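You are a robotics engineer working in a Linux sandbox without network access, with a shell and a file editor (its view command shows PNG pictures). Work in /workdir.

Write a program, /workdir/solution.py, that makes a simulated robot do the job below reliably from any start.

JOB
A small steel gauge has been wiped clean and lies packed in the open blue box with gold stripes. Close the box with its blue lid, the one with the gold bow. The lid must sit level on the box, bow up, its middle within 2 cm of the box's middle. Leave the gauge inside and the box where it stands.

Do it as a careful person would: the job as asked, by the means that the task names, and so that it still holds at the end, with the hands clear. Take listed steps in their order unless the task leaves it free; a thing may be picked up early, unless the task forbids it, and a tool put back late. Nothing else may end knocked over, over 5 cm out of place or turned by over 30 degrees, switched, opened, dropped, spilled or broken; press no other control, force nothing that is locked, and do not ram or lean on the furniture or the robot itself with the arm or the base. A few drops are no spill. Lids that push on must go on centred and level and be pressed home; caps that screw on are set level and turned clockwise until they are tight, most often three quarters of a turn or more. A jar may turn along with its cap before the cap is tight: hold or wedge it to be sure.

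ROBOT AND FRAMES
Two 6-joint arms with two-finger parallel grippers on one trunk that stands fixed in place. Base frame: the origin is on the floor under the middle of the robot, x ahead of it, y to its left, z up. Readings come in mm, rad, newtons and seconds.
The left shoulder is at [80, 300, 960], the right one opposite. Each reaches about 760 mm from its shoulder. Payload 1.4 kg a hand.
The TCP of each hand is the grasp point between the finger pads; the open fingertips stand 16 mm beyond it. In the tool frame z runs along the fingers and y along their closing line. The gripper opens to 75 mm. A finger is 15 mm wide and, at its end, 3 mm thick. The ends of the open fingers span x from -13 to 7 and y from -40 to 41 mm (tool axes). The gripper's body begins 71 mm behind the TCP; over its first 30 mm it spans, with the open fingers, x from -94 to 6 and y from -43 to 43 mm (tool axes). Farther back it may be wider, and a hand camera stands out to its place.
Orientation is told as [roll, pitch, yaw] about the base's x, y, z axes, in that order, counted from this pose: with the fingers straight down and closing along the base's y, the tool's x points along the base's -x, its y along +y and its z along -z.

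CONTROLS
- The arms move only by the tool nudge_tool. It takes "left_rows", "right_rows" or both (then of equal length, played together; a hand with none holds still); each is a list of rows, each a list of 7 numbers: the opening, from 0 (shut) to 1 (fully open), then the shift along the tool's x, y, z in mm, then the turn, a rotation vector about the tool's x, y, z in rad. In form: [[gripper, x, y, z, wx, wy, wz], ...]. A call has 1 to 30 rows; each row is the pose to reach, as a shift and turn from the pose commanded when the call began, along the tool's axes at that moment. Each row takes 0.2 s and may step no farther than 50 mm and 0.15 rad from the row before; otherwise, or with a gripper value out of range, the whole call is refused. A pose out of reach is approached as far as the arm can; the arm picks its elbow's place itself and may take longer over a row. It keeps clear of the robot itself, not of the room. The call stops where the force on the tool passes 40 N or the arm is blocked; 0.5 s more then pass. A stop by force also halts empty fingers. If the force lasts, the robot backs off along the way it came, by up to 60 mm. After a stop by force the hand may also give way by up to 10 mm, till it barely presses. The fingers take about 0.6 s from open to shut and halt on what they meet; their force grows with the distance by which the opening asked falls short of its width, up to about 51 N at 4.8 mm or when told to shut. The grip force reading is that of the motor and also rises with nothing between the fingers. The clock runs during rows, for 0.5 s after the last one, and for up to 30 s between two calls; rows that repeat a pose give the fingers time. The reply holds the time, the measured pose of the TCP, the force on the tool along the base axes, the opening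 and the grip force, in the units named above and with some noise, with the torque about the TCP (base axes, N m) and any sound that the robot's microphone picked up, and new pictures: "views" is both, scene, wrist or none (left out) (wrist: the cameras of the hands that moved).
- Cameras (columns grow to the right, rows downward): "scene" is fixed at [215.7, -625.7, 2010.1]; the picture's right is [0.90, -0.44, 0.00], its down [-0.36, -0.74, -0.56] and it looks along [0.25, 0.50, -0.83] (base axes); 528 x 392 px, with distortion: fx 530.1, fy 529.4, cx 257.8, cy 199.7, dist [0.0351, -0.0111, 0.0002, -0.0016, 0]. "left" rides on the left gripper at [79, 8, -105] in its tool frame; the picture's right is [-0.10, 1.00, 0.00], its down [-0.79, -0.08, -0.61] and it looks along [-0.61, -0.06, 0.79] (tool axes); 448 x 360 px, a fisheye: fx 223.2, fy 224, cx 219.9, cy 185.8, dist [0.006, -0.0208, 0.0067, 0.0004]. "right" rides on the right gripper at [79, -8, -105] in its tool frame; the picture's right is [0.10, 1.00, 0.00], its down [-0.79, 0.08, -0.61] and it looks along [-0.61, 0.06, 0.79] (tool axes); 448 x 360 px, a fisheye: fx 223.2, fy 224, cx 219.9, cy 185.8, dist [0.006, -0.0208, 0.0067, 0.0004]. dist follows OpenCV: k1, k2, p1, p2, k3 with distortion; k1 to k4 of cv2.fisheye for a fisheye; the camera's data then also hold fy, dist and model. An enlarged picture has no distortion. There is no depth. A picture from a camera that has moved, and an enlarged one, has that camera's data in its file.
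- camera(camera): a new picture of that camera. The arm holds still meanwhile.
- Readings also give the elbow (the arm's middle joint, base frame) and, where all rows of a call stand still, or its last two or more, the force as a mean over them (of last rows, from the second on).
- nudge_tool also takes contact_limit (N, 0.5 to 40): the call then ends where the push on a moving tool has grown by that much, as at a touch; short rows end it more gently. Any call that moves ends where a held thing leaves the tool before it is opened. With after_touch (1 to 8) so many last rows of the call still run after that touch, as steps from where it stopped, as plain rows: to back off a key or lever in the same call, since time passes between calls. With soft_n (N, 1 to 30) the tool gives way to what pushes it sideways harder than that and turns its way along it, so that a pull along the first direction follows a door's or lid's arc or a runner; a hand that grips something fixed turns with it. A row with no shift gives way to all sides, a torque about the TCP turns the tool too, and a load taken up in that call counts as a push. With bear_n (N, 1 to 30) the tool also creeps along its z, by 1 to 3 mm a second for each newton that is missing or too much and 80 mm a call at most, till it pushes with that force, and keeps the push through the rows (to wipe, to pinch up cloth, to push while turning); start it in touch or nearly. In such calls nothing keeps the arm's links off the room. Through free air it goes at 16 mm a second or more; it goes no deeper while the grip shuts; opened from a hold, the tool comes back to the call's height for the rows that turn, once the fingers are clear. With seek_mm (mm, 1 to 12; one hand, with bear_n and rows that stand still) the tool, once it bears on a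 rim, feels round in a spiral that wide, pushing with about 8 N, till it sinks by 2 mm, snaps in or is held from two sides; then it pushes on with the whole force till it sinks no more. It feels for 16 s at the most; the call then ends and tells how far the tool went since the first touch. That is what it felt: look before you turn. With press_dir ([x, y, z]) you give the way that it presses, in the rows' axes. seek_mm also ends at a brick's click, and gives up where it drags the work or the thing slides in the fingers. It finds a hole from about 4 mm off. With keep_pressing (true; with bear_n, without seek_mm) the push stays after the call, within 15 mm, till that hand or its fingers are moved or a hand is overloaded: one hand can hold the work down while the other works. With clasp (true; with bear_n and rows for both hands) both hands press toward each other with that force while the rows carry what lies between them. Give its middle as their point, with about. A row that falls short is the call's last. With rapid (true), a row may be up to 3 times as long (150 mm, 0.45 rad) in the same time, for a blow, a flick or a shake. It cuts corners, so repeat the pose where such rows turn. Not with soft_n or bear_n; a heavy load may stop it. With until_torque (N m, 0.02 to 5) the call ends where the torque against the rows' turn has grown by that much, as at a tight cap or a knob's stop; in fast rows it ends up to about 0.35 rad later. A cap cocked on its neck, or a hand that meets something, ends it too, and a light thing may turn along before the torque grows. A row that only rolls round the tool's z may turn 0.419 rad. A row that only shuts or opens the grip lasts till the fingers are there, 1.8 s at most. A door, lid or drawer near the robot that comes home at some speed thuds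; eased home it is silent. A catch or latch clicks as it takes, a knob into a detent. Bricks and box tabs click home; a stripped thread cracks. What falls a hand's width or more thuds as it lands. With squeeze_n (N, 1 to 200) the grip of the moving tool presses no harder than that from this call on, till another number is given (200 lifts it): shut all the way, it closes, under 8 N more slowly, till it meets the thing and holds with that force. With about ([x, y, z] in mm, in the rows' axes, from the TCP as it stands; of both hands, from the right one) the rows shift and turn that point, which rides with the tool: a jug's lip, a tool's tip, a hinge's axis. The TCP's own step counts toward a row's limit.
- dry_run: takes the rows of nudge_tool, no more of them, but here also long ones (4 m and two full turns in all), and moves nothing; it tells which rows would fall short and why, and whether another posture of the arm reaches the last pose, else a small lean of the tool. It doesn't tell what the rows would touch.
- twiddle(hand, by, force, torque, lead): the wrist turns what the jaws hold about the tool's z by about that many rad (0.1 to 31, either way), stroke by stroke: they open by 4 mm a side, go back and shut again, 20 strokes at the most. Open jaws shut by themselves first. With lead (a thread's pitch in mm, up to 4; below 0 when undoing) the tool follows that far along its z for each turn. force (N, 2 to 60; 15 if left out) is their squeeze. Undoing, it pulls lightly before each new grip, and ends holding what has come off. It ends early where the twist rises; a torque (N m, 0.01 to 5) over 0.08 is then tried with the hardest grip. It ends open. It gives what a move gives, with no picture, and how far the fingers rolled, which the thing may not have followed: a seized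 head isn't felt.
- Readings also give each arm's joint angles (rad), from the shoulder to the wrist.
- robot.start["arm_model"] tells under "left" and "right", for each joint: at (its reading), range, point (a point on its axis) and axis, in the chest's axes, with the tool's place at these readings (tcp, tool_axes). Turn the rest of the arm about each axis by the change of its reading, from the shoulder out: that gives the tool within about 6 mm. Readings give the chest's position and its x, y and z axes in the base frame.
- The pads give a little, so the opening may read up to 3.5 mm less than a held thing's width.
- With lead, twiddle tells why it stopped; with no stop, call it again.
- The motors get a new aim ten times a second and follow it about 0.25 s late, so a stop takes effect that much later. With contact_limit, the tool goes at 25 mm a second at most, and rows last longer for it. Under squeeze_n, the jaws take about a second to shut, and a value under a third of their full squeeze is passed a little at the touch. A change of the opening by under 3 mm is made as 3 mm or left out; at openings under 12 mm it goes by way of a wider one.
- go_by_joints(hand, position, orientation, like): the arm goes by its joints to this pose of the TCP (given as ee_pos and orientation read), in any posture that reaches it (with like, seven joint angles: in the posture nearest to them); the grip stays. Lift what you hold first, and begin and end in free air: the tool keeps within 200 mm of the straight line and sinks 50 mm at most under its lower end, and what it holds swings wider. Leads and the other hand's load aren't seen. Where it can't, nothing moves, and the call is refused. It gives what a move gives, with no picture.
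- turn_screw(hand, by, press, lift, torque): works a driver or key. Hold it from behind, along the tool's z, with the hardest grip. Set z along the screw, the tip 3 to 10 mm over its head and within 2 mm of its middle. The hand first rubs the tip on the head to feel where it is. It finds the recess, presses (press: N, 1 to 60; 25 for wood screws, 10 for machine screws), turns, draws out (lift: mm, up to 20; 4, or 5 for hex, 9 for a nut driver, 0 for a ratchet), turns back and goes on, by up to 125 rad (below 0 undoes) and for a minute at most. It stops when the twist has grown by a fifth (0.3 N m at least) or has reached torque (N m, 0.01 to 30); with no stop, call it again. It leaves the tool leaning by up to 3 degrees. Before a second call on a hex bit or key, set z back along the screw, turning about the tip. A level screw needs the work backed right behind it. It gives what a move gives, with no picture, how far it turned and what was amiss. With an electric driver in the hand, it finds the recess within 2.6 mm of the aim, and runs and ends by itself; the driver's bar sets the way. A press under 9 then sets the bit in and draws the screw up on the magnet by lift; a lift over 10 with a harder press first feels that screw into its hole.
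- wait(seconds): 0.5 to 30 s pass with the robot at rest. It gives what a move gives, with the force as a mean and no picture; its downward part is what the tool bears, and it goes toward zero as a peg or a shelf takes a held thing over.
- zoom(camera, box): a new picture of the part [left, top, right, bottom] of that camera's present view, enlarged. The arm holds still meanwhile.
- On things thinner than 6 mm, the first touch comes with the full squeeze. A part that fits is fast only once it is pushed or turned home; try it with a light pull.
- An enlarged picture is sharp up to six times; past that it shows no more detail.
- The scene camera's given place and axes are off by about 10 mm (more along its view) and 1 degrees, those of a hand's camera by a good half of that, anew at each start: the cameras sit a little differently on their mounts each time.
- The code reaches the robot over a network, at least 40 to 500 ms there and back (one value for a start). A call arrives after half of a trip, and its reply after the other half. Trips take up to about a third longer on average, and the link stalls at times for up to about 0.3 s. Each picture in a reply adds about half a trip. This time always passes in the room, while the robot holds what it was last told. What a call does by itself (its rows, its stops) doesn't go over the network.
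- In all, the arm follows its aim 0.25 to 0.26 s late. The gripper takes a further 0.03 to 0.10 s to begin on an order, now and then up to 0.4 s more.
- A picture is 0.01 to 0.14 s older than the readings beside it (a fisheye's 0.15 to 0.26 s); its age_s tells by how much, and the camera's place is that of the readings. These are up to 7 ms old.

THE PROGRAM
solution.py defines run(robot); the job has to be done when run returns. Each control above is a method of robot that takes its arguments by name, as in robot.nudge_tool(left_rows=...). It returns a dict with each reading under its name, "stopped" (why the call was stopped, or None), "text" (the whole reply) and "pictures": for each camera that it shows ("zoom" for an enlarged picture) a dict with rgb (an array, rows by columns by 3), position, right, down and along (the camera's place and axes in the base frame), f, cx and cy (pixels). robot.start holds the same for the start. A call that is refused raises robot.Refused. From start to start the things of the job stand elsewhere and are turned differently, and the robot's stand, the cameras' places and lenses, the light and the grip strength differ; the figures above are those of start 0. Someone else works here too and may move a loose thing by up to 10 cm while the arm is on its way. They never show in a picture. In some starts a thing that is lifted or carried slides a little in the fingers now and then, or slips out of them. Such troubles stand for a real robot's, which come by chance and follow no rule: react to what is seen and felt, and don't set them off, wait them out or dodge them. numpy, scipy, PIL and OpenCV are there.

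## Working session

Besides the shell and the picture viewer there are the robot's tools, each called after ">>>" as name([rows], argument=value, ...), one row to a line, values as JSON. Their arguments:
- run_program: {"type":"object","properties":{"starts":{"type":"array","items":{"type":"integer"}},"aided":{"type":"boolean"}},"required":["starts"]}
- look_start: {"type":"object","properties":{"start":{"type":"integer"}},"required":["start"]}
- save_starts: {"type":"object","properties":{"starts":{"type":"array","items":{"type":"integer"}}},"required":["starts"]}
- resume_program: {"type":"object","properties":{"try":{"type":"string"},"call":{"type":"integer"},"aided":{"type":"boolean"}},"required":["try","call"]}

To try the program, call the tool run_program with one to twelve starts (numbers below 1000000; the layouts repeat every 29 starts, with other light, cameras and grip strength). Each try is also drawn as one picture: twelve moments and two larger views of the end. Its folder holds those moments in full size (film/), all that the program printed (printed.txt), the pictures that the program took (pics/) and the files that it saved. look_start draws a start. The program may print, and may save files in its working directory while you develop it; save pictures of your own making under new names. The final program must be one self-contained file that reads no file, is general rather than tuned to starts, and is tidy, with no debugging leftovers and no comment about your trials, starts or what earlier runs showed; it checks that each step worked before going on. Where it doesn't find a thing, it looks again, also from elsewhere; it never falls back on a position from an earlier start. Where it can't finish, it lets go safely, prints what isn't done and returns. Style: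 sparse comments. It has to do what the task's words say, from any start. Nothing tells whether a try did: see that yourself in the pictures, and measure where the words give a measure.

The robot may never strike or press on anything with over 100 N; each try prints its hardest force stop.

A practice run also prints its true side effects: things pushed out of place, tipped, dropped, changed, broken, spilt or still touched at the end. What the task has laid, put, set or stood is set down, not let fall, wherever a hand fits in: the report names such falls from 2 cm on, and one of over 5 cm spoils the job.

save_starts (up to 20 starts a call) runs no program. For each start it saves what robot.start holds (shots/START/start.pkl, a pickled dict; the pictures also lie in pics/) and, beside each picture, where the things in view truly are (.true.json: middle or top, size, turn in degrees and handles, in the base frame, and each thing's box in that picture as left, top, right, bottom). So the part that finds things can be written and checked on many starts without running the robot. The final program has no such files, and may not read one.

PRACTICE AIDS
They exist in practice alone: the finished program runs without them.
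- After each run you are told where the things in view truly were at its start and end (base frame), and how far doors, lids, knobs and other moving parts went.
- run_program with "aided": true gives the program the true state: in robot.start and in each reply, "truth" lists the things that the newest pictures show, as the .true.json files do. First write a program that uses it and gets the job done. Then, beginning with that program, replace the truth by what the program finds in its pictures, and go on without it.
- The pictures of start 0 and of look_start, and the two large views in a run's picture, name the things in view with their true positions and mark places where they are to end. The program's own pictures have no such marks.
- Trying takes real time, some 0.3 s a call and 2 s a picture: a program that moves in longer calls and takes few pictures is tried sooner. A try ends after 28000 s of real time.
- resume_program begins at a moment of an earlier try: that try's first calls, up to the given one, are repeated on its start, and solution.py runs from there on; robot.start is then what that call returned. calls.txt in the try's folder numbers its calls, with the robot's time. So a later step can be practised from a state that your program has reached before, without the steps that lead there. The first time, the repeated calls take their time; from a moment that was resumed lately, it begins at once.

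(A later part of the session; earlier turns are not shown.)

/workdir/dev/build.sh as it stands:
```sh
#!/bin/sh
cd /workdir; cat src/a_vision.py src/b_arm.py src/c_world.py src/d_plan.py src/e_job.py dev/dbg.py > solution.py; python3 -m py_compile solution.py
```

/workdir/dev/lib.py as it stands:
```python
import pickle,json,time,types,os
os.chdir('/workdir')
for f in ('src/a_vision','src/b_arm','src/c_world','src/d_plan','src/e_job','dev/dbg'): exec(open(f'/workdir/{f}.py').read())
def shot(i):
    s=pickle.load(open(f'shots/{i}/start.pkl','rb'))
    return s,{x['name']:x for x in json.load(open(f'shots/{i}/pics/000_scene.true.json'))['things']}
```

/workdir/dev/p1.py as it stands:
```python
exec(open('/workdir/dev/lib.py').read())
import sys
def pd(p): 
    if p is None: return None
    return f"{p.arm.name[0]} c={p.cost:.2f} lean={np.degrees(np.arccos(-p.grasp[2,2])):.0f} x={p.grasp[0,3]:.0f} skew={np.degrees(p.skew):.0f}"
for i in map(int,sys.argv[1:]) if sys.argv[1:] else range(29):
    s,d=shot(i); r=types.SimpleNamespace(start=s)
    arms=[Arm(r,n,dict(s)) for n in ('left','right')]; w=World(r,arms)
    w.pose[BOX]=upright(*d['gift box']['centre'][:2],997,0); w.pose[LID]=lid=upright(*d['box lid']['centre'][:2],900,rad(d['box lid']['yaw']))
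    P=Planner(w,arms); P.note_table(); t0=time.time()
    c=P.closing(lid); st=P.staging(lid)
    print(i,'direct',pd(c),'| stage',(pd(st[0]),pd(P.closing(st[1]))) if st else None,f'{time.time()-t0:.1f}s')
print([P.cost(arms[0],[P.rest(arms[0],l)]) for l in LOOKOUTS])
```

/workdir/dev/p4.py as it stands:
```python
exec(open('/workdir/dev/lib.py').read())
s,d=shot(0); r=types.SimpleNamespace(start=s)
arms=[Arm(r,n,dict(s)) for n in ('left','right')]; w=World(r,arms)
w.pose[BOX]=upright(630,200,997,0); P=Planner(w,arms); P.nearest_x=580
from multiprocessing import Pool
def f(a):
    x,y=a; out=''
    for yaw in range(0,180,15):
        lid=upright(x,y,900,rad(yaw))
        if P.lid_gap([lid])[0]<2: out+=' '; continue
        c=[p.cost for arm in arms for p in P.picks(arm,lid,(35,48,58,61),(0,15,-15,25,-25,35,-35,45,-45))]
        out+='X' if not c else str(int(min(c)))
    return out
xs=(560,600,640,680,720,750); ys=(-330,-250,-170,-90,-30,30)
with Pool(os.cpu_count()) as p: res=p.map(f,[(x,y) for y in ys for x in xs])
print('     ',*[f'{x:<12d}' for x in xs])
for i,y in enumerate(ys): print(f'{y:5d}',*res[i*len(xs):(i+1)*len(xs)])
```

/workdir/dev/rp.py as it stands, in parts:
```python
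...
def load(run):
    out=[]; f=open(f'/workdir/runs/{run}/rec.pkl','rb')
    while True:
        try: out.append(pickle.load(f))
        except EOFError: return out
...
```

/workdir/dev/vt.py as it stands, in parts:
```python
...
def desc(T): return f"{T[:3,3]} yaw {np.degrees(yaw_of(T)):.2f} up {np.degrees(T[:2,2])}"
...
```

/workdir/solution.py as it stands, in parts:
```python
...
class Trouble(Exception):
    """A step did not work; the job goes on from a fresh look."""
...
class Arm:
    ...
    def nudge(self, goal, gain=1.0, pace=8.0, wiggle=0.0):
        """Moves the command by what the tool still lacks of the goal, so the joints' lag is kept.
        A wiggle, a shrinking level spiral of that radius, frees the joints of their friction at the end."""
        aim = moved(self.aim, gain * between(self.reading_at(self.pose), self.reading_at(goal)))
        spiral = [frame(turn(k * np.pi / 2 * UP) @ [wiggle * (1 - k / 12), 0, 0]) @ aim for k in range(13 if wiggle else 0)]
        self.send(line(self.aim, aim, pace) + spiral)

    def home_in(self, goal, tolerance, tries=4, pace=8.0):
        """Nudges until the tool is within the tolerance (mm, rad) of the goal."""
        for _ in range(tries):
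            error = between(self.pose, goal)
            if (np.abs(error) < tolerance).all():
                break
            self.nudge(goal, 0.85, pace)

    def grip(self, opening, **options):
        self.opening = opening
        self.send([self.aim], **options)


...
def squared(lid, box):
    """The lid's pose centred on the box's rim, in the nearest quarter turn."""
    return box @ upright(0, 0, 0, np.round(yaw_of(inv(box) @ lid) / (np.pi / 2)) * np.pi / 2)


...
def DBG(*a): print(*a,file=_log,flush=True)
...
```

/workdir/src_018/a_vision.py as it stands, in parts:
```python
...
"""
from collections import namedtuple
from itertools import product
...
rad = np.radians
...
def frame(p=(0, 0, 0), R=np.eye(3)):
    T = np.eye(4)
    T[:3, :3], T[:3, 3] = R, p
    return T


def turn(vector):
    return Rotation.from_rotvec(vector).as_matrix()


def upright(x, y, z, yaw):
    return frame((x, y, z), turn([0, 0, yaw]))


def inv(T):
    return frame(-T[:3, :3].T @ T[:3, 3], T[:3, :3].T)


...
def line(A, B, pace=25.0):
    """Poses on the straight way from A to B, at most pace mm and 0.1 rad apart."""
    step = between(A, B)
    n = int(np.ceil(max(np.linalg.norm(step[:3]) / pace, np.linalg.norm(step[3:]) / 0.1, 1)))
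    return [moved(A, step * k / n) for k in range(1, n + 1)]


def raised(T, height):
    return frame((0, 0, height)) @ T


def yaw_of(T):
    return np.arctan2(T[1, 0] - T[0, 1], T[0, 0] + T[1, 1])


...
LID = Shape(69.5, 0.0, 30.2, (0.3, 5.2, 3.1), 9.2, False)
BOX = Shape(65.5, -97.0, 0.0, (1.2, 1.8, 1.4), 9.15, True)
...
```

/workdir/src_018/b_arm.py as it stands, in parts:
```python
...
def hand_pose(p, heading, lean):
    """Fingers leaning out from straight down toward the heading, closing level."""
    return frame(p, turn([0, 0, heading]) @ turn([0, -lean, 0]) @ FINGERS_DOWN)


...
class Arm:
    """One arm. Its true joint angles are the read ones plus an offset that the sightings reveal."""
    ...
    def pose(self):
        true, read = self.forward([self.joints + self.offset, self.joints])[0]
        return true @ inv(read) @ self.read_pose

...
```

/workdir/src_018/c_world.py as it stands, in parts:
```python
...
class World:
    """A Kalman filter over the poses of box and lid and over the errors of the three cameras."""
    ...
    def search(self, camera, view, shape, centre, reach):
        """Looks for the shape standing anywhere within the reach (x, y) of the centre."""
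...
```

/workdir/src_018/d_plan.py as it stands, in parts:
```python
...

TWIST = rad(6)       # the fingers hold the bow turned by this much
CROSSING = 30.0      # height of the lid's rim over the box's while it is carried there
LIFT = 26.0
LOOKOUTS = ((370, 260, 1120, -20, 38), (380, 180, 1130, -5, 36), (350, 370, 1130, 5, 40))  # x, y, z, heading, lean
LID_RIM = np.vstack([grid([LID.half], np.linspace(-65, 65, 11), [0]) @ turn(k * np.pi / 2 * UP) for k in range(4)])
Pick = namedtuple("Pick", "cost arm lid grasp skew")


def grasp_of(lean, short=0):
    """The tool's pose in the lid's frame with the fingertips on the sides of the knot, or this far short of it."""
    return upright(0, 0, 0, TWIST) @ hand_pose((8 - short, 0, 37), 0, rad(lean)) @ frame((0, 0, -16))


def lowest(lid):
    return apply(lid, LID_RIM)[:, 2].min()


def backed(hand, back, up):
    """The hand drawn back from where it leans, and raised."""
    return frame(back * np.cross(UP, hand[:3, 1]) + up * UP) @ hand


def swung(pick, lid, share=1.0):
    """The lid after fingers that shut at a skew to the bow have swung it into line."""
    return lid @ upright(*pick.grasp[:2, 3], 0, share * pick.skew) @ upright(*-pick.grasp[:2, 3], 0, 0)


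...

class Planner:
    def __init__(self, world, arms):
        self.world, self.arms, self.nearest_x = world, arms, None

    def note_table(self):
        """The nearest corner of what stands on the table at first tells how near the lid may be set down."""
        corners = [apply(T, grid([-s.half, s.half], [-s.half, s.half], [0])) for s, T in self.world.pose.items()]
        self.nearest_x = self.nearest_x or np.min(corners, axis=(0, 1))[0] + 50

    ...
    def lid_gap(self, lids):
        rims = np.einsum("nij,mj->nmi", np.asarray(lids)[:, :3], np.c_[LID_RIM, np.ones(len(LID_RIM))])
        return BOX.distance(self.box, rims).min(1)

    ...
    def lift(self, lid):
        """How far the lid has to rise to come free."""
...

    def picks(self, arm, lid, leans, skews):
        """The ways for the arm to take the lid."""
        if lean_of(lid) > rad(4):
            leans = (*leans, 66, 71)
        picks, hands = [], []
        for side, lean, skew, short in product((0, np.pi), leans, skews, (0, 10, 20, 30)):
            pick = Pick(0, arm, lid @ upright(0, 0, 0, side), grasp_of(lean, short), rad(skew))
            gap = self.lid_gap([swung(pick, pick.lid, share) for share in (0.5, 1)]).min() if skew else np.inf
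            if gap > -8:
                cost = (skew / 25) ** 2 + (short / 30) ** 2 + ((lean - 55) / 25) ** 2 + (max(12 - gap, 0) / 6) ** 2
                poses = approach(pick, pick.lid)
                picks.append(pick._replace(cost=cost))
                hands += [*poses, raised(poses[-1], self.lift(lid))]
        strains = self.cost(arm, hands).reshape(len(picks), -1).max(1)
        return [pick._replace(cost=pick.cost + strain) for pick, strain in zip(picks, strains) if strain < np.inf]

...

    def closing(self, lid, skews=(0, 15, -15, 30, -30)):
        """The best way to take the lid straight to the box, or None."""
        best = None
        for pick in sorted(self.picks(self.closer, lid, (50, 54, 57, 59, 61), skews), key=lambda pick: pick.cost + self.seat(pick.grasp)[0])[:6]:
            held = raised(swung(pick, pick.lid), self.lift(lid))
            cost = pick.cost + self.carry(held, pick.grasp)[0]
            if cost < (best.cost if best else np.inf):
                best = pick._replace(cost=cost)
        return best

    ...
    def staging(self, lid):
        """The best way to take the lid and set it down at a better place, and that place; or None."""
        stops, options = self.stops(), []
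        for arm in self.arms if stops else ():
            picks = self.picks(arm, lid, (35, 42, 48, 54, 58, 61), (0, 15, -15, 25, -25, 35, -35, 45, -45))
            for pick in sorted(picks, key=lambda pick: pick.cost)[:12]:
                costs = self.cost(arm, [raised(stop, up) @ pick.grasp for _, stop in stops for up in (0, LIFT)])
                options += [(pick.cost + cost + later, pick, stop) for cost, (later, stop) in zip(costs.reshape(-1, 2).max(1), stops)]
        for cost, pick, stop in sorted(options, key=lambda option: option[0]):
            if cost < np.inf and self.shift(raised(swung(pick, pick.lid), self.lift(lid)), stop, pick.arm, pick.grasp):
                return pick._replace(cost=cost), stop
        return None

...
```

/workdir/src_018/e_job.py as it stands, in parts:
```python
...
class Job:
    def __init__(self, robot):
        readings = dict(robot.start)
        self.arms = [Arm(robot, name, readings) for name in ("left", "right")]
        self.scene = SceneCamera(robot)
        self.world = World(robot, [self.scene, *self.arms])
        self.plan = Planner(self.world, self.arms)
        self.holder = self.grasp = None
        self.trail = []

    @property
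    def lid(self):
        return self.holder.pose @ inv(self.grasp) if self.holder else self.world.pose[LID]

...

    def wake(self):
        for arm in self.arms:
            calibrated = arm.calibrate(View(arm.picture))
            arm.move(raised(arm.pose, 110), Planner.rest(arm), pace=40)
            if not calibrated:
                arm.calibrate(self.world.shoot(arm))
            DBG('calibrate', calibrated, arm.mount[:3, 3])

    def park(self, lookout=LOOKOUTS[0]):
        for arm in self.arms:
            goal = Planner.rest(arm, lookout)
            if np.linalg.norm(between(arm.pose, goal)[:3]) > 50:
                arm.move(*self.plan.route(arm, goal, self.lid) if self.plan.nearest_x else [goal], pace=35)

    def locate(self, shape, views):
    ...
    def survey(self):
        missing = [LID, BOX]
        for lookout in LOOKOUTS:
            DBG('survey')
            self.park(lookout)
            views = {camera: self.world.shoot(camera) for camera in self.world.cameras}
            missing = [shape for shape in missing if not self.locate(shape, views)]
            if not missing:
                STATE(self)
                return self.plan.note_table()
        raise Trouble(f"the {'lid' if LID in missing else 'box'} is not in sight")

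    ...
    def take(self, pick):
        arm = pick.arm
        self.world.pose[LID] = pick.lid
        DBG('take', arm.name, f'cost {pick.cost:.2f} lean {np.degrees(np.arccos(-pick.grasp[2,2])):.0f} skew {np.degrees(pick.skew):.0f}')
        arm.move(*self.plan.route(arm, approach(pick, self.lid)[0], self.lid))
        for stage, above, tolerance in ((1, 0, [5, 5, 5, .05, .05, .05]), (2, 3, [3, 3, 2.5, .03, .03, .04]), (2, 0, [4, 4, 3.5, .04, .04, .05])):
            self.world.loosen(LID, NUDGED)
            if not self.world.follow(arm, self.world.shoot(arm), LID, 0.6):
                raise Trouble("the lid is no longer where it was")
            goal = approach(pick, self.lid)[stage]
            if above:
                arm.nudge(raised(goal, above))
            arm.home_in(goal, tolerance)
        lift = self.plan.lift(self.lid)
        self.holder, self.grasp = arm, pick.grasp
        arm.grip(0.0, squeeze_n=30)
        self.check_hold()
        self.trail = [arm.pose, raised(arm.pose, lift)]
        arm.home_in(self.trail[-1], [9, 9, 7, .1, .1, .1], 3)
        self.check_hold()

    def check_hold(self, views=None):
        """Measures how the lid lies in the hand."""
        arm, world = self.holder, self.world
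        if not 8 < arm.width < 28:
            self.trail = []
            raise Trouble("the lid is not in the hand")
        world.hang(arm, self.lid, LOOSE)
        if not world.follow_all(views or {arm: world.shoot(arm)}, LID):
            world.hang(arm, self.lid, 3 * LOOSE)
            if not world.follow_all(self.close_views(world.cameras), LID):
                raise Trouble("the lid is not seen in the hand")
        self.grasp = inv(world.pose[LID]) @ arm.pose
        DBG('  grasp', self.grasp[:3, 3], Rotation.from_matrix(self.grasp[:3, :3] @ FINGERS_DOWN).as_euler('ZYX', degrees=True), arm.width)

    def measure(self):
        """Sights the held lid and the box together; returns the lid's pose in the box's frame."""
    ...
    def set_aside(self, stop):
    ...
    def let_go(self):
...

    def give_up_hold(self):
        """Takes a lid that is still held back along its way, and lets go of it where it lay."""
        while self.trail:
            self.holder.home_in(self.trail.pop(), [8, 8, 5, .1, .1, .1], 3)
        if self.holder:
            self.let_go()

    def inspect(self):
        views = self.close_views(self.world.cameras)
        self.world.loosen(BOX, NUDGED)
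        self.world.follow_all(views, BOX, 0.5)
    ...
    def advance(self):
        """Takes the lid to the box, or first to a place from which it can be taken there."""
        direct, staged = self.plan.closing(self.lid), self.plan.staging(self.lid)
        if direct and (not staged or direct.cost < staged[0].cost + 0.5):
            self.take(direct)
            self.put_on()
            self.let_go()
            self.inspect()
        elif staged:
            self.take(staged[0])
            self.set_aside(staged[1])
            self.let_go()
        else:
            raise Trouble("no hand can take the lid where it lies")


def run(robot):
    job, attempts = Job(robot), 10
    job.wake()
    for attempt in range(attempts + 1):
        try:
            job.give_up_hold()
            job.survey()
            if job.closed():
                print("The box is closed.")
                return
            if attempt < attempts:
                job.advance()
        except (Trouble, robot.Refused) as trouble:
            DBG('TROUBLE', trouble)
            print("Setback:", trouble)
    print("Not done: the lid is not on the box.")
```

```bash
cd /workdir; python3 - <<'P'
import re
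p='src/d_plan.py'; s=open(p).read()
s=s.replace('''TWIST = rad(6)       # the fingers hold the bow turned by this much
''','''TWIST = rad(6)       # the bow is turned on the lid by this much
BOW_END, BOW_SIDE = 47.0, 9.0
''')
s=s.replace('''Pick = namedtuple("Pick", "cost arm lid grasp skew")
''','''Pick = namedtuple("Pick", "cost arm lid before grasp")  # the tool's pose in the lid's frame before and after shutting
''')
a=s.index('def grasp_of'); b=s.index('def lowest')
s=s[:a]+'''def straddle(short, skew):
    """How far the fingertips reach past the bow's near end, and the least and greatest side offsets of what lies between them."""
    depth = BOW_END + 8 - short
    return depth, sorted(np.sign(skew or 1) * np.array([BOW_SIDE * np.cos(skew), -depth * abs(np.tan(skew)) - BOW_SIDE / np.cos(skew)]))


def grasp_of(lean, short=0, skew=0):
    """The tool's pose in the lid's frame with the fingertips beside the knot, or this far short of it."""
    depth, sides = straddle(short, skew)
    return upright(0, 0, 0, TWIST) @ upright(-BOW_END, 0, 0, skew) @ hand_pose((depth, np.mean(sides), 37), 0, rad(lean)) @ frame((0, 0, -16))


'''+s[b:]
a=s.index('def swung'); b=s.index('class Planner')
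s=s[:a]+'''def swung(pick):
    """The lid after fingers that shut at a skew have swung its bow into line."""
    return pick.lid @ pick.before @ inv(pick.grasp)


def approach(hand):
    """Poses to look from, to come down from, and to shut the fingers at."""
    return backed(hand, 70, 65), backed(hand, 18, 28), hand


'''+s[b:]
a=s.index('        for side, lean, skew, short in product'); b=s.index('        strains = self.cost')
s=s[:a]+'''        for side, lean, skew, short in product((0, np.pi), leans, np.unique(rad(np.outer((1, -1), skews))), (0, 10, 20, 30)):
            squeezed = short + BOW_SIDE * abs(np.sin(skew))
            pick = Pick(0, arm, lid @ upright(0, 0, 0, side), grasp_of(lean, short, skew), grasp_of(lean, squeezed))
            gap = self.lid_gap(line(pick.lid, swung(pick))).min() if skew else np.inf
            if gap > -8 and np.ptp(straddle(short, skew)[1]) < 63:
                cost = (skew / rad(25)) ** 2 + (short / 30) ** 2 + ((lean - 55) / 25) ** 2 + (max(12 - gap, 0) / 6) ** 2
                picks.append(pick._replace(cost=cost))
                hands += [*approach(pick.lid @ pick.before), raised(pick.lid @ pick.before, self.lift(lid))]
'''+s[b:]
s=s.replace('def closing(self, lid, skews=(0, 15, -15, 30, -30)):','def closing(self, lid):').replace('(50, 54, 57, 59, 61), skews)','(50, 54, 57, 59, 61), (0, 15, 30))')
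s=s.replace('swung(pick, pick.lid)','swung(pick)')
s=s.replace('(0, 15, -15, 25, -25, 35, -35, 45, -45)','(0, 15, 25, 35, 43, 50, 58)')
open(p,'w').write(s)
p='src/e_job.py'; s=open(p).read()
s=s.replace('approach(pick, self.lid)','approach(self.lid @ pick.before)')
s=s.replace("skew {np.degrees(pick.skew):.0f}","skew {np.degrees(yaw_of(inv(pick.lid) @ swung(pick))):.0f} x {pick.grasp[0,3]:.0f}")
s=s.replace('''            missing = [shape for shape in missing if not self.locate(shape, views)]
''','''            for _ in range(2):
                missing = [shape for shape in missing if not self.locate(shape, views)]
''')
open(p,'w').write(s)
p='dev/p1.py'; s=open(p).read()
s=s.replace("np.degrees(p.skew)","np.degrees(yaw_of(inv(p.lid)@swung(p)))")
open(p,'w').write(s)
p='dev/p4.py'; s=open(p).read()
s=s.replace("(0,15,-15,25,-25,35,-35,45,-45)","(0,15,25,35,43,50,58)").replace("str(int(min(c)))","str(min(9,int(min(c))))")
open(p,'w').write(s)
P
nproc; python3 dev/p1.py; time python3 dev/p4.py
```

```text
2
0 direct l c=1.05 lean=61 x=-18 skew=15 | stage ('l c=0.98 lean=61 x=-18 skew=15', 'l c=0.34 lean=61 x=-16 skew=-0') 3.7s
1 direct l c=1.68 lean=61 x=-10 skew=-30 | stage ('r c=0.00 lean=54 x=-5 skew=0', 'l c=0.01 lean=57 x=-5 skew=0') 3.2s
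2 direct l c=0.71 lean=61 x=-18 skew=-15 | stage ('r c=0.00 lean=54 x=-5 skew=-0', 'l c=0.02 lean=57 x=-5 skew=0') 3.3s
3 direct l c=0.02 lean=57 x=-5 skew=0 | stage ('l c=0.02 lean=58 x=-6 skew=0', 'l c=0.00 lean=54 x=-5 skew=0') 4.4s
4 direct l c=1.45 lean=57 x=-10 skew=30 | stage ('r c=0.37 lean=58 x=-8 skew=-15', 'l c=0.01 lean=57 x=-5 skew=0') 3.3s
5 direct l c=0.74 lean=61 x=-16 skew=0 | stage ('r c=0.00 lean=54 x=-5 skew=0', 'l c=0.29 lean=61 x=-16 skew=-0') 6.7s
6 direct l c=0.03 lean=59 x=-6 skew=-0 | stage ('r c=0.00 lean=54 x=-5 skew=0', 'l c=0.02 lean=57 x=-5 skew=0') 7.3s
7 direct l c=1.55 lean=61 x=-36 skew=0 | stage ('r c=0.45 lean=61 x=-8 skew=15', 'l c=0.12 lean=61 x=-6 skew=-0') 5.1s
8 direct l c=0.87 lean=61 x=-18 skew=-15 | stage ('r c=0.00 lean=54 x=-5 skew=-0', 'l c=0.03 lean=59 x=-6 skew=0') 4.0s
9 direct l c=0.46 lean=61 x=-8 skew=-15 | stage ('r c=0.00 lean=54 x=-5 skew=0', 'l c=0.01 lean=57 x=-5 skew=0') 6.1s
10 direct None | stage ('r c=0.10 lean=54 x=-5 skew=0', 'l c=0.41 lean=61 x=-16 skew=-0') 6.5s
11 direct l c=0.39 lean=59 x=-8 skew=-15 | stage ('r c=0.00 lean=54 x=-5 skew=0', 'l c=0.00 lean=54 x=-5 skew=0') 6.7s
12 direct l c=0.67 lean=61 x=-18 skew=-15 | stage ('r c=0.00 lean=54 x=-5 skew=-0', 'l c=0.09 lean=61 x=-6 skew=-0') 5.4s
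13 direct None | stage ('r c=0.16 lean=54 x=-5 skew=-0', 'l c=0.55 lean=61 x=-16 skew=-0') 4.7s
14 direct None | stage ('r c=0.00 lean=54 x=-5 skew=-0', 'l c=0.00 lean=54 x=-5 skew=0') 3.7s
15 direct l c=0.00 lean=54 x=-5 skew=0 | stage ('l c=0.00 lean=54 x=-5 skew=0', 'l c=0.00 lean=54 x=-5 skew=0') 7.1s
16 direct None | stage ('r c=0.00 lean=54 x=-5 skew=0', 'l c=0.00 lean=54 x=-5 skew=0') 5.8s
17 direct None | stage ('r c=0.00 lean=54 x=-5 skew=-0', 'l c=0.03 lean=59 x=-6 skew=0') 4.3s
18 direct l c=0.20 lean=61 x=-6 skew=-0 | stage ('l c=0.01 lean=54 x=-5 skew=-0', 'l c=0.20 lean=61 x=-6 skew=0') 6.5s
19 direct l c=1.84 lean=61 x=-20 skew=-30 | stage ('r c=0.00 lean=54 x=-5 skew=0', 'l c=0.01 lean=57 x=-5 skew=0') 6.7s
20 direct None | stage ('r c=0.37 lean=54 x=-7 skew=15', 'l c=0.37 lean=61 x=-16 skew=-0') 6.3s
21 direct None | stage ('r c=0.00 lean=54 x=-5 skew=-0', 'l c=0.11 lean=61 x=-6 skew=-0') 6.0s
22 direct l c=0.38 lean=61 x=-16 skew=-0 | stage ('r c=0.36 lean=54 x=-7 skew=15', 'l c=0.01 lean=54 x=-5 skew=0') 3.7s
23 direct l c=1.31 lean=61 x=-18 skew=-15 | stage ('r c=0.00 lean=54 x=-5 skew=-0', 'l c=0.52 lean=61 x=-6 skew=-0') 3.7s
24 direct None | stage ('r c=8.15 lean=61 x=-32 skew=-43', 'l c=0.44 lean=61 x=-6 skew=-0') 4.8s
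25 direct l c=0.11 lean=61 x=-6 skew=-0 | stage ('r c=0.04 lean=58 x=-6 skew=-0', 'l c=0.15 lean=61 x=-6 skew=-0') 4.1s
26 direct l c=0.51 lean=61 x=-16 skew=0 | stage ('l c=0.38 lean=61 x=-16 skew=0', 'l c=0.36 lean=61 x=-16 skew=-0') 3.8s
27 direct l c=0.50 lean=61 x=-8 skew=15 | stage ('l c=0.50 lean=61 x=-8 skew=15', 'l c=0.03 lean=59 x=-6 skew=0') 3.3s
28 direct l c=1.34 lean=61 x=-28 skew=-15 | stage ('r c=0.00 lean=54 x=-5 skew=-0', 'l c=0.20 lean=61 x=-6 skew=-0') 4.4s
[array([0.]), array([0.1]), array([0.])]
      560          600          640          680          720          750         
 -330 000001100000 000001100000 000002200000 000013210000 000136521000 00135XX53100
 -250 000000100000 000001100000 000001210000 000012320000 000124742000 00124XX74210
 -170 000000100000 000000110000 000001220000 000002331000 000024763100 00124XXXX321
  -90 000000000000 000000100000 000000211000 000002463100 000125XX7321 112XXXXXXXX2
  -30 000000000000 000000100000 000001200000 000012421000 11124XXXXXX2 XXXXXXXXXXXX
   30 000000000000 000000100000 000002452000 000124X72000 24XXXXXXX411 XXXXXXXXXXXX
real	3m28.750s
user	6m13.014s
sys	0m0.144s
```

```bash
cd /workdir; cat > dev/p5.py <<'P'
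exec(open('/workdir/dev/lib.py').read())
s,d=shot(24); r=types.SimpleNamespace(start=s)
arms=[Arm(r,n,dict(s)) for n in ('left','right')]; w=World(r,arms)
for dx,dy in ((0,0),(10,10),(20,20),(-10,-10)):
    w.pose[BOX]=upright(633+dx,200+dy,997,0); w.pose[LID]=lid=upright(644+dx,35+dy,900,rad(93)); P=Planner(w,arms); P.note_table()
    ps=sorted([p for a in arms for p in P.picks(a,lid,(35, 42, 48, 54, 58, 61),(0, 15, 25, 35, 43, 50, 58))],key=lambda p:p.cost)
    print(dx)
    for p in ps[:5]: print(f"  {p.arm.name[0]} c={p.cost:.2f} lean={np.degrees(np.arccos(-p.grasp[2,2])):.0f} x={p.grasp[0,3]:.0f} skew={np.degrees(yaw_of(inv(p.lid)@swung(p))):.0f} gap {P.lid_gap(line(p.lid,swung(p))).min():.0f} strain {P.cost(p.arm,[p.lid@p.before])[0]:.2f}",desc(swung(p)))
    st=P.staging(lid); print('  ->',st and (st[0].cost,desc(st[1])))
P
python3 dev/p5.py
```

```text
0
  r c=8.27 lean=61 x=-32 skew=-43 gap 0 strain 0.37 [665.2  43.4 900. ] yaw 50.0 up [-0.  0.]
  r c=8.52 lean=61 x=-42 skew=-43 gap 0 strain 0.21 [669.   40.8 900. ] yaw 50.0 up [-0.  0.]
  r c=8.86 lean=61 x=-33 skew=-50 gap 0 strain 0.14 [667.9  45.6 900. ] yaw 43.0 up [-0.  0.]
  r c=9.24 lean=61 x=-43 skew=-50 gap 0 strain 0.05 [672.4  41.7 900. ] yaw 43.0 up [-0.  0.]
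  r c=9.62 lean=58 x=-42 skew=-50 gap -0 strain 0.26 [672.4  41.7 900. ] yaw 43.0 up [0. 0.]
  -> (np.float64(8.271937084892526), '[617.5  30.  900. ] yaw -5.0 up [ 0. -0.]')
10
  r c=9.72 lean=61 x=-43 skew=-50 gap 0 strain 0.30 [682.4  51.7 900. ] yaw 43.0 up [-0.  0.]
  r c=10.80 lean=61 x=-43 skew=-58 gap 0 strain 0.14 [685.5  54.1 900. ] yaw 35.0 up [-0.  0.]
  -> (np.float64(9.719652848638628), '[627.5  25.  900. ] yaw -5.0 up [ 0. -0.]')
20
  -> None
-10
  r c=7.03 lean=61 x=-41 skew=-35 gap 1 strain 0.29 [654.7  30.1 900. ] yaw 58.0 up [-0.  0.]
  r c=7.43 lean=61 x=-31 skew=-35 gap 0 strain 0.43 [651.6  31.6 900. ] yaw 58.0 up [-0.  0.]
  r c=7.54 lean=61 x=-22 skew=-43 gap 0 strain 0.17 [651.3  36.  900. ] yaw 50.0 up [-0.  0.]
  r c=7.70 lean=61 x=-32 skew=-43 gap 0 strain 0.08 [655.2  33.4 900. ] yaw 50.0 up [-0.  0.]
  r c=8.15 lean=61 x=-42 skew=-43 gap 0 strain 0.03 [659.   30.8 900. ] yaw 50.0 up [-0.  0.]
  -> (np.float64(7.025716754640808), '[607.5  20.  900. ] yaw -5.0 up [ 0. -0.]')
```

```bash
cd /workdir; cat > dev/p6.py <<'P'
exec(open('/workdir/dev/lib.py').read())
s,d=shot(24); r=types.SimpleNamespace(start=s)
a=Arm(r,'right',dict(s)); print(a.limits.T, a.points)
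e,w,sh=a.points[2],a.points[3],a.points[1]
for q in (1.05,.8,.55,.45,.35,.25,.15,0):
    print(q, np.linalg.norm(e+turn((q-a.zero[2])*a.axes[2])@(w-e)-sh))
P
python3 dev/p6.py; grep -h "first\|t=" runs/01[578]_start*/dbg.txt >/dev/null; python3 - <<'P'
import glob,re,numpy as np
for f in sorted(glob.glob('/workdir/runs/01[5-8]_start*/dbg.txt')):
    L=open(f).read().split('\n')
    i=[k for k,l in enumerate(L) if l.startswith('  t=')][0]
    b=np.array(re.search(r'lid \[(.*?)\]',L[i])[1].split(),float)
    t=re.findall(r'\(\[(.*?)\]',L[i+1])
    if len(t)==2: print(f.split('/')[3][9:],(b-np.array(t[1].split(','),float))[:2].round(),end='; ')
P
```

```text
[[-2.6 -1.5  0.  -1.5  0.  -2.1]
 [ 3.   2.1  3.1  1.5  3.1  2.1]] [[  60.1 -299.8  919.2]
 [  80.1 -299.7  960.1]
 [ 198.8 -299.2 1195.9]
 [ 440.9 -298.2 1124.8]
 [ 479.5 -298.1 1050.4]
 [ 439.6 -298.5 1015.5]]
1.05 474.57738462632983
0.8 496.2249260690437
0.55 510.1337005460917
0.45 513.4774994145807
0.35 515.5385421264017
0.25 516.3116691290671
0.15 515.7949450326504
0 512.6050999563789
13 [ 6. -6.]; 24 [ 6. 16.]; 26 [-6.  2.]; 7 [7. 0.]; 18 [2. 3.]; 24 [ 5. 17.]; 9 [ 1. -0.]; 41 [-1. -2.]; 43 [ 7. 13.]; 45 [5. 3.]; 46 [-8. -2.]; 48 [ 6. -2.]; 50 [ 3. -2.]; 51 [ 7. -0.]; 52 [-3. -0.]; 54 [2. 2.]; 56 [-10.  -7.]; 1001 [3. 6.]; 20002 [ 6. -0.]; 300004 [ 2. -2.]; 4242 [2. 3.]; 53 [10. 10.]; 777 [-5. -2.]; 
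```

```bash
cd /workdir; python3 - <<'P'
p='src/e_job.py'; s=open(p).read()
s=s.replace('''        self.trail = []

    @property
    def lid''','''        self.trail, self.lookouts = [], deque(LOOKOUTS)

    @property
    def lid''')
s=s.replace('def park(self, lookout=LOOKOUTS[0]):','def park(self, lookout):')
s=s.replace('for lookout in LOOKOUTS:','for lookout in self.lookouts:')
s=s.replace('''            print("Setback:", trouble)
''','''            print("Setback:", trouble)
            job.lookouts.rotate(-1)
''')
open(p,'w').write(s)
p='src/a_vision.py'; s=open(p).read()
s=s.replace('from collections import namedtuple','from collections import deque, namedtuple')
open(p,'w').write(s)
P
sh dev/build.sh
```

```text
(no output)
```

>>> run_program(starts=[53,82,111], aided=true)

```text
start 53: the program ran to its end; ended at 186 s after 108 calls; force stops 0; side effects: none; picture: runs/019_start53/film.png
truly, at the start (base frame, mm): box lid middle [644.0, 35.0, 926.0], turned 92.0 degrees; gift box middle [633.0, 200.0, 948.0], turned 90.0 degrees; flat-nose pliers moving handle middle [771.0, 250.0, 905.0], turned to 5.0 degrees (shut 0.0, open 30.0); flat-nose pliers middle [761.0, 278.0, 905.0], turned 170.0 degrees; round-nose pliers moving handle middle [779.0, 335.0, 905.0], turned to 5.0 degrees (shut 0.0, open 30.0); round-nose pliers middle [757.0, 360.0, 905.0], turned -175.0 degrees; swivel clasp middle [779.0, -334.0, 903.0], turned 84.0 degrees; dice keyring middle [776.0, -272.0, 909.0], turned 83.0 degrees; resin pendant middle [743.0, -90.0, 902.0], turned 90.0 degrees; flower charm middle [779.0, -396.0, 904.0], turned 89.0 degrees; resin bear keyring middle [782.0, -210.0, 915.0], turned 83.0 degrees; composing table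 bead cupboard door middle [474.0, 375.0, 485.0], turned to 0.0 degrees (shut 0.0, open 105.0); star charm middle [779.0, -458.0, 904.0], turned 99.0 degrees; composing table cord cupboard door middle [474.0, -175.0, 485.0], turned to 0.0 degrees (shut 0.0, open 105.0); heart charm middle [779.0, -520.0, 904.0], turned 100.0 degrees
truly, at the end (base frame, mm): box lid middle [633.0, 204.0, 997.0], turned 0.0 degrees; gift box middle [633.0, 204.0, 948.0], turned 90.0 degrees
truly, parts that move: flat-nose pliers moving handle turns from 0 (shut) to 30 (open) degrees: 5 at the start, 5 to 5 on the way, 5 at the end; round-nose pliers moving handle turns from 0 (shut) to 30 (open) degrees: 5 at the start, 5 to 5 on the way, 5 at the end; composing table bead cupboard door turns from 0 (shut) to 105 (open) degrees: 0 at the start, 0 to 0 on the way, 0 at the end; composing table cord cupboard door turns from 0 (shut) to 105 (open) degrees: 0 at the start, 0 to 0 on the way, 0 at the end; bead scale tare key slides from 0 (shut) to 3 (open) mm: -0 at the start, -0 to -0 on the way, -0 at the end
The box is closed.

start 82: the program ran to its end; ended at 177 s after 108 calls; force stops 0; side effects: none; picture: runs/019_start82/film.png
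truly, at the start (base frame, mm): box lid middle [644.0, 35.0, 926.0], turned 92.0 degrees; gift box middle [633.0, 200.0, 948.0], turned 90.0 degrees; lobe gauge middle [622.0, 200.0, 907.0], turned 90.0 degrees; flat-nose pliers moving handle middle [771.0, 250.0, 905.0], turned to 5.0 degrees (shut 0.0, open 30.0); flat-nose pliers middle [761.0, 278.0, 905.0], turned 170.0 degrees; round-nose pliers moving handle middle [779.0, 335.0, 905.0], turned to 5.0 degrees (shut 0.0, open 30.0); round-nose pliers middle [757.0, 360.0, 905.0], turned -175.0 degrees; swivel clasp middle [779.0, -334.0, 903.0], turned 84.0 degrees; dice keyring middle [776.0, -272.0, 909.0], turned 83.0 degrees; resin pendant middle [743.0, -90.0, 902.0], turned 90.0 degrees; flower charm middle [779.0, -396.0, 904.0], turned 89.0 degrees; composing table bead cupboard door middle [474.0, 375.0, 485.0], turned to 0.0 degrees (shut 0.0, open 105.0); resin bear keyring middle [782.0, -210.0, 915.0], turned 83.0 degrees; composing table cord cupboard door middle [474.0, -175.0, 485.0], turned to 0.0 degrees (shut 0.0, open 105.0); star charm middle [779.0, -458.0, 904.0], turned 99.0 degrees
truly, at the end (base frame, mm): box lid middle [632.0, 199.0, 997.0], turned 0.0 degrees; gift box middle [633.0, 200.0, 948.0], turned 90.0 degrees; resin pendant middle [743.0, -90.0, 902.0], turned 90.0 degrees
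truly, parts that move: flat-nose pliers moving handle turns from 0 (shut) to 30 (open) degrees: 5 at the start, 5 to 5 on the way, 5 at the end; round-nose pliers moving handle turns from 0 (shut) to 30 (open) degrees: 5 at the start, 5 to 5 on the way, 5 at the end; composing table bead cupboard door turns from 0 (shut) to 105 (open) degrees: 0 at the start, 0 to 0 on the way, 0 at the end; composing table cord cupboard door turns from 0 (shut) to 105 (open) degrees: 0 at the start, 0 to 0 on the way, 0 at the end
Setback: the right arm was stopped: stopped in row 1 (right hand): the held thing left the tool; the commanded pose is now the measured one
The box is closed.

start 111: the program ran to its end; ended at 179 s after 96 calls; force stops 0; side effects: none; picture: runs/019_start111/film.png
truly, at the start (base frame, mm): box lid middle [644.0, 35.0, 926.0], turned 92.0 degrees; gift box middle [633.0, 200.0, 948.0], turned 90.0 degrees; lobe gauge middle [622.0, 200.0, 907.0], turned 90.0 degrees; flat-nose pliers moving handle middle [771.0, 250.0, 905.0], turned to 5.0 degrees (shut 0.0, open 30.0); flat-nose pliers middle [761.0, 278.0, 905.0], turned 170.0 degrees; round-nose pliers moving handle middle [779.0, 335.0, 905.0], turned to 5.0 degrees (shut 0.0, open 30.0); round-nose pliers middle [757.0, 360.0, 905.0], turned -175.0 degrees; swivel clasp middle [779.0, -334.0, 903.0], turned 84.0 degrees; dice keyring middle [776.0, -272.0, 909.0], turned 83.0 degrees; resin pendant middle [743.0, -90.0, 902.0], turned 90.0 degrees; flower charm middle [779.0, -396.0, 904.0], turned 89.0 degrees; composing table bead cupboard door middle [474.0, 375.0, 485.0], turned to 0.0 degrees (shut 0.0, open 105.0); resin bear keyring middle [782.0, -210.0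, 915.0], turned 83.0 degrees; composing table cord cupboard door middle [474.0, -175.0, 485.0], turned to 0.0 degrees (shut 0.0, open 105.0); star charm middle [779.0, -458.0, 904.0], turned 99.0 degrees
truly, at the end (base frame, mm): box lid middle [632.0, 201.0, 997.0], turned 0.0 degrees; gift box middle [633.0, 200.0, 948.0], turned 90.0 degrees; resin pendant middle [743.0, -90.0, 902.0], turned 90.0 degrees
truly, parts that move: flat-nose pliers moving handle turns from 0 (shut) to 30 (open) degrees: 5 at the start, 5 to 5 on the way, 5 at the end; round-nose pliers moving handle turns from 0 (shut) to 30 (open) degrees: 5 at the start, 5 to 5 on the way, 5 at the end; composing table bead cupboard door turns from 0 (shut) to 105 (open) degrees: 0 at the start, 0 to 0 on the way, 0 at the end; composing table cord cupboard door turns from 0 (shut) to 105 (open) degrees: 0 at the start, 0 to 0 on the way, 0 at the end; bead scale tare key slides from 0 (shut) to 3 (open) mm: -0 at the start, -0 to -0 on the way, -0 at the end
Setback: the right arm was stopped: stopped in row 2 (right hand): the held thing left the tool; the commanded pose is now the measured one
The box is closed.
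```

```bash
cd /workdir; for s in 53 82 111; do echo == $s; sh dev/s.sh 019_start$s 150 | grep -E "take|grasp|TROUBLE|STOPPED|t=|survey" | awk '/take/{n++} n<4' | head -17; done
```

```text
== 53
survey
 t=6 box [641.9 210.9 997.3] rel [13.6 -164.3 -98. ] yaw 93.0 up [0. -0.] || box 633,200 y90 rel 11,-165,-97 y92 t0
take right cost 9.38 lean 61 skew -50 x -43
  grasp [-41.9 -6.1 44.4] [9.9 -63.9 0.4] 17.6 rl.79 rl.78 rl.84 rl.92
  grasp [-40.9 -6.1 43.9] [9.8 -62.9 0.8] 17.6 rl.94
  grasp [-41.4 -5.4 43.5] [8.9 -62. -0.3] 17.6 rl.96
survey
 t=53 box [645.2 212.4 997.2] rel [-19.7 -187.1 -97.6] yaw -2.9 up [0.1 -0.3] || box 634,204 y91 rel -21,-188,-97 y-3 t0
take left cost 0.05 lean 58 skew 0 x -6
  grasp [-6.1 -1. 45.5] [5.6 -57.4 0.1] 16.6 ll.79 ll.86 ll.84 ll.85
  grasp [-6.3 -0.6 45.5] [5.6 -57.3 0.1] 16.6 ll.87
  grasp [-5.8 -1.3 45.4] [5.6 -57.4 0.2] 16.6 ll.85
survey
 t=88 box [642.9 213.8 997.4] rel [-17.6 -174.2 -97.4] yaw -6.9 up [0.4 -0.3] || box 634,204 y91 rel -16,-174,-97 y-7 t0
take left cost 0.26 lean 61 skew -0 x -16
  grasp [-15.7 -2.2 43.1] [6.1 -61.4 0.5] 17.2 ll.88 ll.89 ll.86 ll.86
  grasp [-15.6 -1.6 42.7] [5.6 -60.6 0. ] 17.2 ll.84
== 82
survey
 t=6 box [636.7 201.8 996.5] rel [10.7 -165. -96.5] yaw 92.0 up [-0. -0.] || box 633,200 y90 rel 11,-165,-97 y92 t0
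take right cost 9.02 lean 61 skew -43 x -42
  STOPPED right stopped in row 1 (right hand): the held thing left the tool; the commanded pose is now the measured one | clock: 31.8
TROUBLE the right arm was stopped: stopped in row 1 (right hand): the held thing left the tool; the commanded pose is now the measured one
survey
 t=40 box [645.4 207.6 997.3] rel [31.7 -164.9 -95.6] yaw 45.6 up [-0.4 0.1] || box 633,200 y90 rel 31,-164,-97 y46 t0
take right cost 2.03 lean 61 skew -0 x -36
  grasp [-34.7 -4.6 42.9] [6.4 -61.6 -1.3] 17.3 rl.89 rl.89 rl.95 rl.96
  grasp [-32.9 -5.2 42.6] [6.4 -61. -1.2] 17.3 rl.95
  grasp [-36.3 -4.3 43.9] [7.6 -61.3 -1.3] 17.3 rl.95
survey
 t=77 box [645.3 207.6 997.4] rel [-23.5 -170.5 -96.3] yaw -6.3 up [-0.3 0.1] || box 633,200 y90 rel -24,-170,-97 y-6 t0
take left cost 0.33 lean 61 skew 0 x -16
  grasp [-13. -1.3 47.1] [6. -60.9 -0.3] 17.1 ll.87 ll.86 ll.92 ll.91
  grasp [-13.1 -1.2 47.3] [6.5 -61.1 -0.6] 17.1 ll.94
  grasp [-14.1 -1.2 48.1] [6.9 -61.9 -0.8] 17.1 ll.94 rl.73 sl.86
== 111
survey
 t=6 box [629.5 209.8 996.5] rel [9.3 -165.7 -96.4] yaw 91.3 up [0. 0.] || box 633,200 y90 rel 11,-165,-97 y92 t0
take right cost 8.43 lean 61 skew -43 x -42
  STOPPED right stopped in row 2 (right hand): the held thing left the tool; the commanded pose is now the measured one | clock: 29.9
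TROUBLE the right arm was stopped: stopped in row 2 (right hand): the held thing left the tool; the commanded pose is now the measured one
survey
 t=39 box [642.1 208.7 996.2] rel [34. -161.9 -96.7] yaw 47.4 up [-0.1 -0. ] || box 633,200 y90 rel 33,-161,-97 y48 t0
take right cost 4.15 lean 61 skew -15 x -38
  grasp [-31.9 -4.7 46.4] [10.2 -60.5 1.7] 17.6 rl.86 rl.86 rl.88 rl.77
  grasp [-32.5 -4.6 47.1] [9.5 -60.8 1.3] 17.6 rl.88
  grasp [-34.1 -4.1 47.4] [8.9 -60.7 -0.9] 17.6 rl.92
survey
 t=78 box [642.6 209.2 996.1] rel [-32.4 -168. -96.5] yaw 6.5 up [0.1 -0.1] || box 633,200 y90 rel -32,-167,-97 y7 t0
take left cost 0.27 lean 61 skew -0 x -16
  grasp [-16.6 -1.5 43.8] [5.3 -61.6 0.5] 17.2 ll.86 ll.87 ll.92 ll.94
  grasp [-16.4 -1.4 43.6] [4.6 -60.9 0.7] 17.2 ll.89
  grasp [-16.7 -1.4 43.8] [4.9 -61.2 0.7] 17.2 ll.89 rl.65 sl-#32
```

```bash
cd /workdir; for s in 82 111; do grep -A12 STOPPED runs/019_start$s/dbg.txt | head -9 | cut -c1-150; sed -n 12,20p runs/019_start$s/calls.txt | cut -c1-100; done
```

```text
  STOPPED right stopped in row 1 (right hand): the held thing left the tool; the commanded pose is now the measured one | clock: 31.8
left_ee_pos: [370.5, 262.6, 1118.2]
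left_orientation: [-0.002, -0.653, -0.339]
left_force: [-0.6, 0.6, -0.3]
left_mean force: [1.43, 0.03, 1.45]
left_wrist_torque: [0.02, -0.04, 0.01]
left_grip_width: 75.0
left_finger_force: 0.1
left_joint angles: [0.061, -0.148, 0.0, 1.484, 1.173, 1.401
12 23.2 s camera
13 25.2 s nudge_tool
14 26.5 s nudge_tool
15 27.8 s nudge_tool
16 29.1 s nudge_tool
17 31.8 s nudge_tool
18 33.3 s nudge_tool
19 35.8 s nudge_tool
20 37.5 s nudge_tool
  STOPPED right stopped in row 2 (right hand): the held thing left the tool; the commanded pose is now the measured one | clock: 29.9
left_ee_pos: [369.9, 261.5, 1118.4]
left_orientation: [0.002, -0.655, -0.34]
left_force: [-0.1, -0.4, -0.5]
left_mean force: [1.82, 0.05, 2.26]
left_wrist_torque: [0.01, 0.0, 0.01]
left_grip_width: 74.9
left_finger_force: 0.0
left_joint angles: [0.066, -0.152, 0.0, 1.485, 1.171, 1.407, -
12 26.0 s nudge_tool
13 26.3 s camera
14 29.9 s nudge_tool
15 31.6 s nudge_tool
16 34.2 s nudge_tool
17 36.1 s nudge_tool
18 39.1 s nudge_tool
19 39.5 s camera
20 40.0 s camera
```

```bash
cd /workdir; python3 - <<'P'
p='src/e_job.py'; s=open(p).read()
s=s.replace('''        self.trail, self.lookouts = [], deque(LOOKOUTS)
''','''        self.trail, self.lookouts, self.stagings = [], deque(LOOKOUTS), 0
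''')
s=s.replace('''    def wake(self):''','''    @property
    def holding(self):
        return self.holder is not None and 8 < self.holder.width < 28

    def wake(self):''')
s=s.replace('''        if not 8 < arm.width < 28:
            self.trail = []
''','''        if not self.holding:
''')
s=s.replace('''        while self.trail:
            self.holder.home_in(self.trail.pop(), [8, 8, 5, .1, .1, .1], 3)
        if self.holder:
            self.let_go()
''','''        if self.holder:
            self.holder.grip(0.0)
            while self.trail and self.holding:
                self.holder.home_in(self.trail.pop(), [8, 8, 5, .1, .1, .1], 3)
            self.let_go()
''')
s=s.replace('direct.cost < staged[0].cost + 0.5):','direct.cost < staged[0].cost + 0.5 + self.stagings):')
s=s.replace('''            self.set_aside(staged[1])
''','''            self.set_aside(staged[1])
            self.stagings += 1
''')
open(p,'w').write(s)
P
cat > dev/fault.py <<'P'


# dev only: let the lid fall at a chosen place (box frame offset of the lid, keyed by the box's true place)
FAULTS=eval(open('/workdir/dev/faults.txt').read()) if False else __FAULTS__
_carry=Job.carry
_done=[0]
def _faulty(self):
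    _carry(self)
    if _done[0]: return
    _done[0]=1
    t={t['name']:t for t in self.world.robot.start['truth']}
    key=round(t['gift box']['centre'][0])
    dx,dy,dz,yaw=FAULTS[key]
    for _ in range(2):
        self.measure()
        goal=frame((dx,dy,dz))@squared(self.lid,self.box)@upright(0,0,0,rad(yaw))
        self.holder.nudge(goal@self.grasp,wiggle=4)
    self.measure()
    DBG('FAULT',key)
    self.holder.grip(0.5); self.holder.grip(0.0)
    raise Trouble('injected drop')
Job.carry=_faulty
P
cat > dev/buildf.sh <<'P'
#!/bin/sh
cd /workdir; sh dev/build.sh; sed "s/^FAULTS=.*/FAULTS=$1/" dev/fault.py >> solution.py; python3 -m py_compile solution.py
P
python3 - <<'P'
import json
for i in (3,15,25,22,18,11,9,6):
    t={x['name']:x for x in json.load(open(f'/workdir/shots/{i}/pics/000_scene.true.json'))['things']}
    print(i,t['gift box']['centre'],t['box lid']['centre'])
P
```

```text
3 [610.0, 200.0, 948.0] [550.0, -87.0, 926.0]
15 [527.0, 200.0, 948.0] [530.0, 30.0, 926.0]
25 [616.0, 150.0, 948.0] [595.0, -75.0, 926.0]
22 [595.0, 200.0, 948.0] [578.0, -154.0, 926.0]
18 [680.0, 238.0, 948.0] [584.0, -55.0, 926.0]
11 [553.0, 200.0, 948.0] [526.0, -5.0, 926.0]
9 [503.0, 150.0, 948.0] [507.0, -136.0, 926.0]
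6 [555.0, 150.0, 948.0] [549.0, -118.0, 926.0]
```

```bash
cd /workdir; sh dev/buildf.sh "{610:(0,-25,20,0),527:(0,-85,30,0),553:(8,-8,14,10),555:(0,-160,30,0)}"; tail -22 solution.py | head -5
```

```text
# dev only: let the lid fall at a chosen place (box frame offset of the lid, keyed by the box's true place)
FAULTS={610:(0,-25,20,0),527:(0,-85,30,0),553:(8,-8,14,10),555:(0,-160,30,0)}
_carry=Job.carry
```

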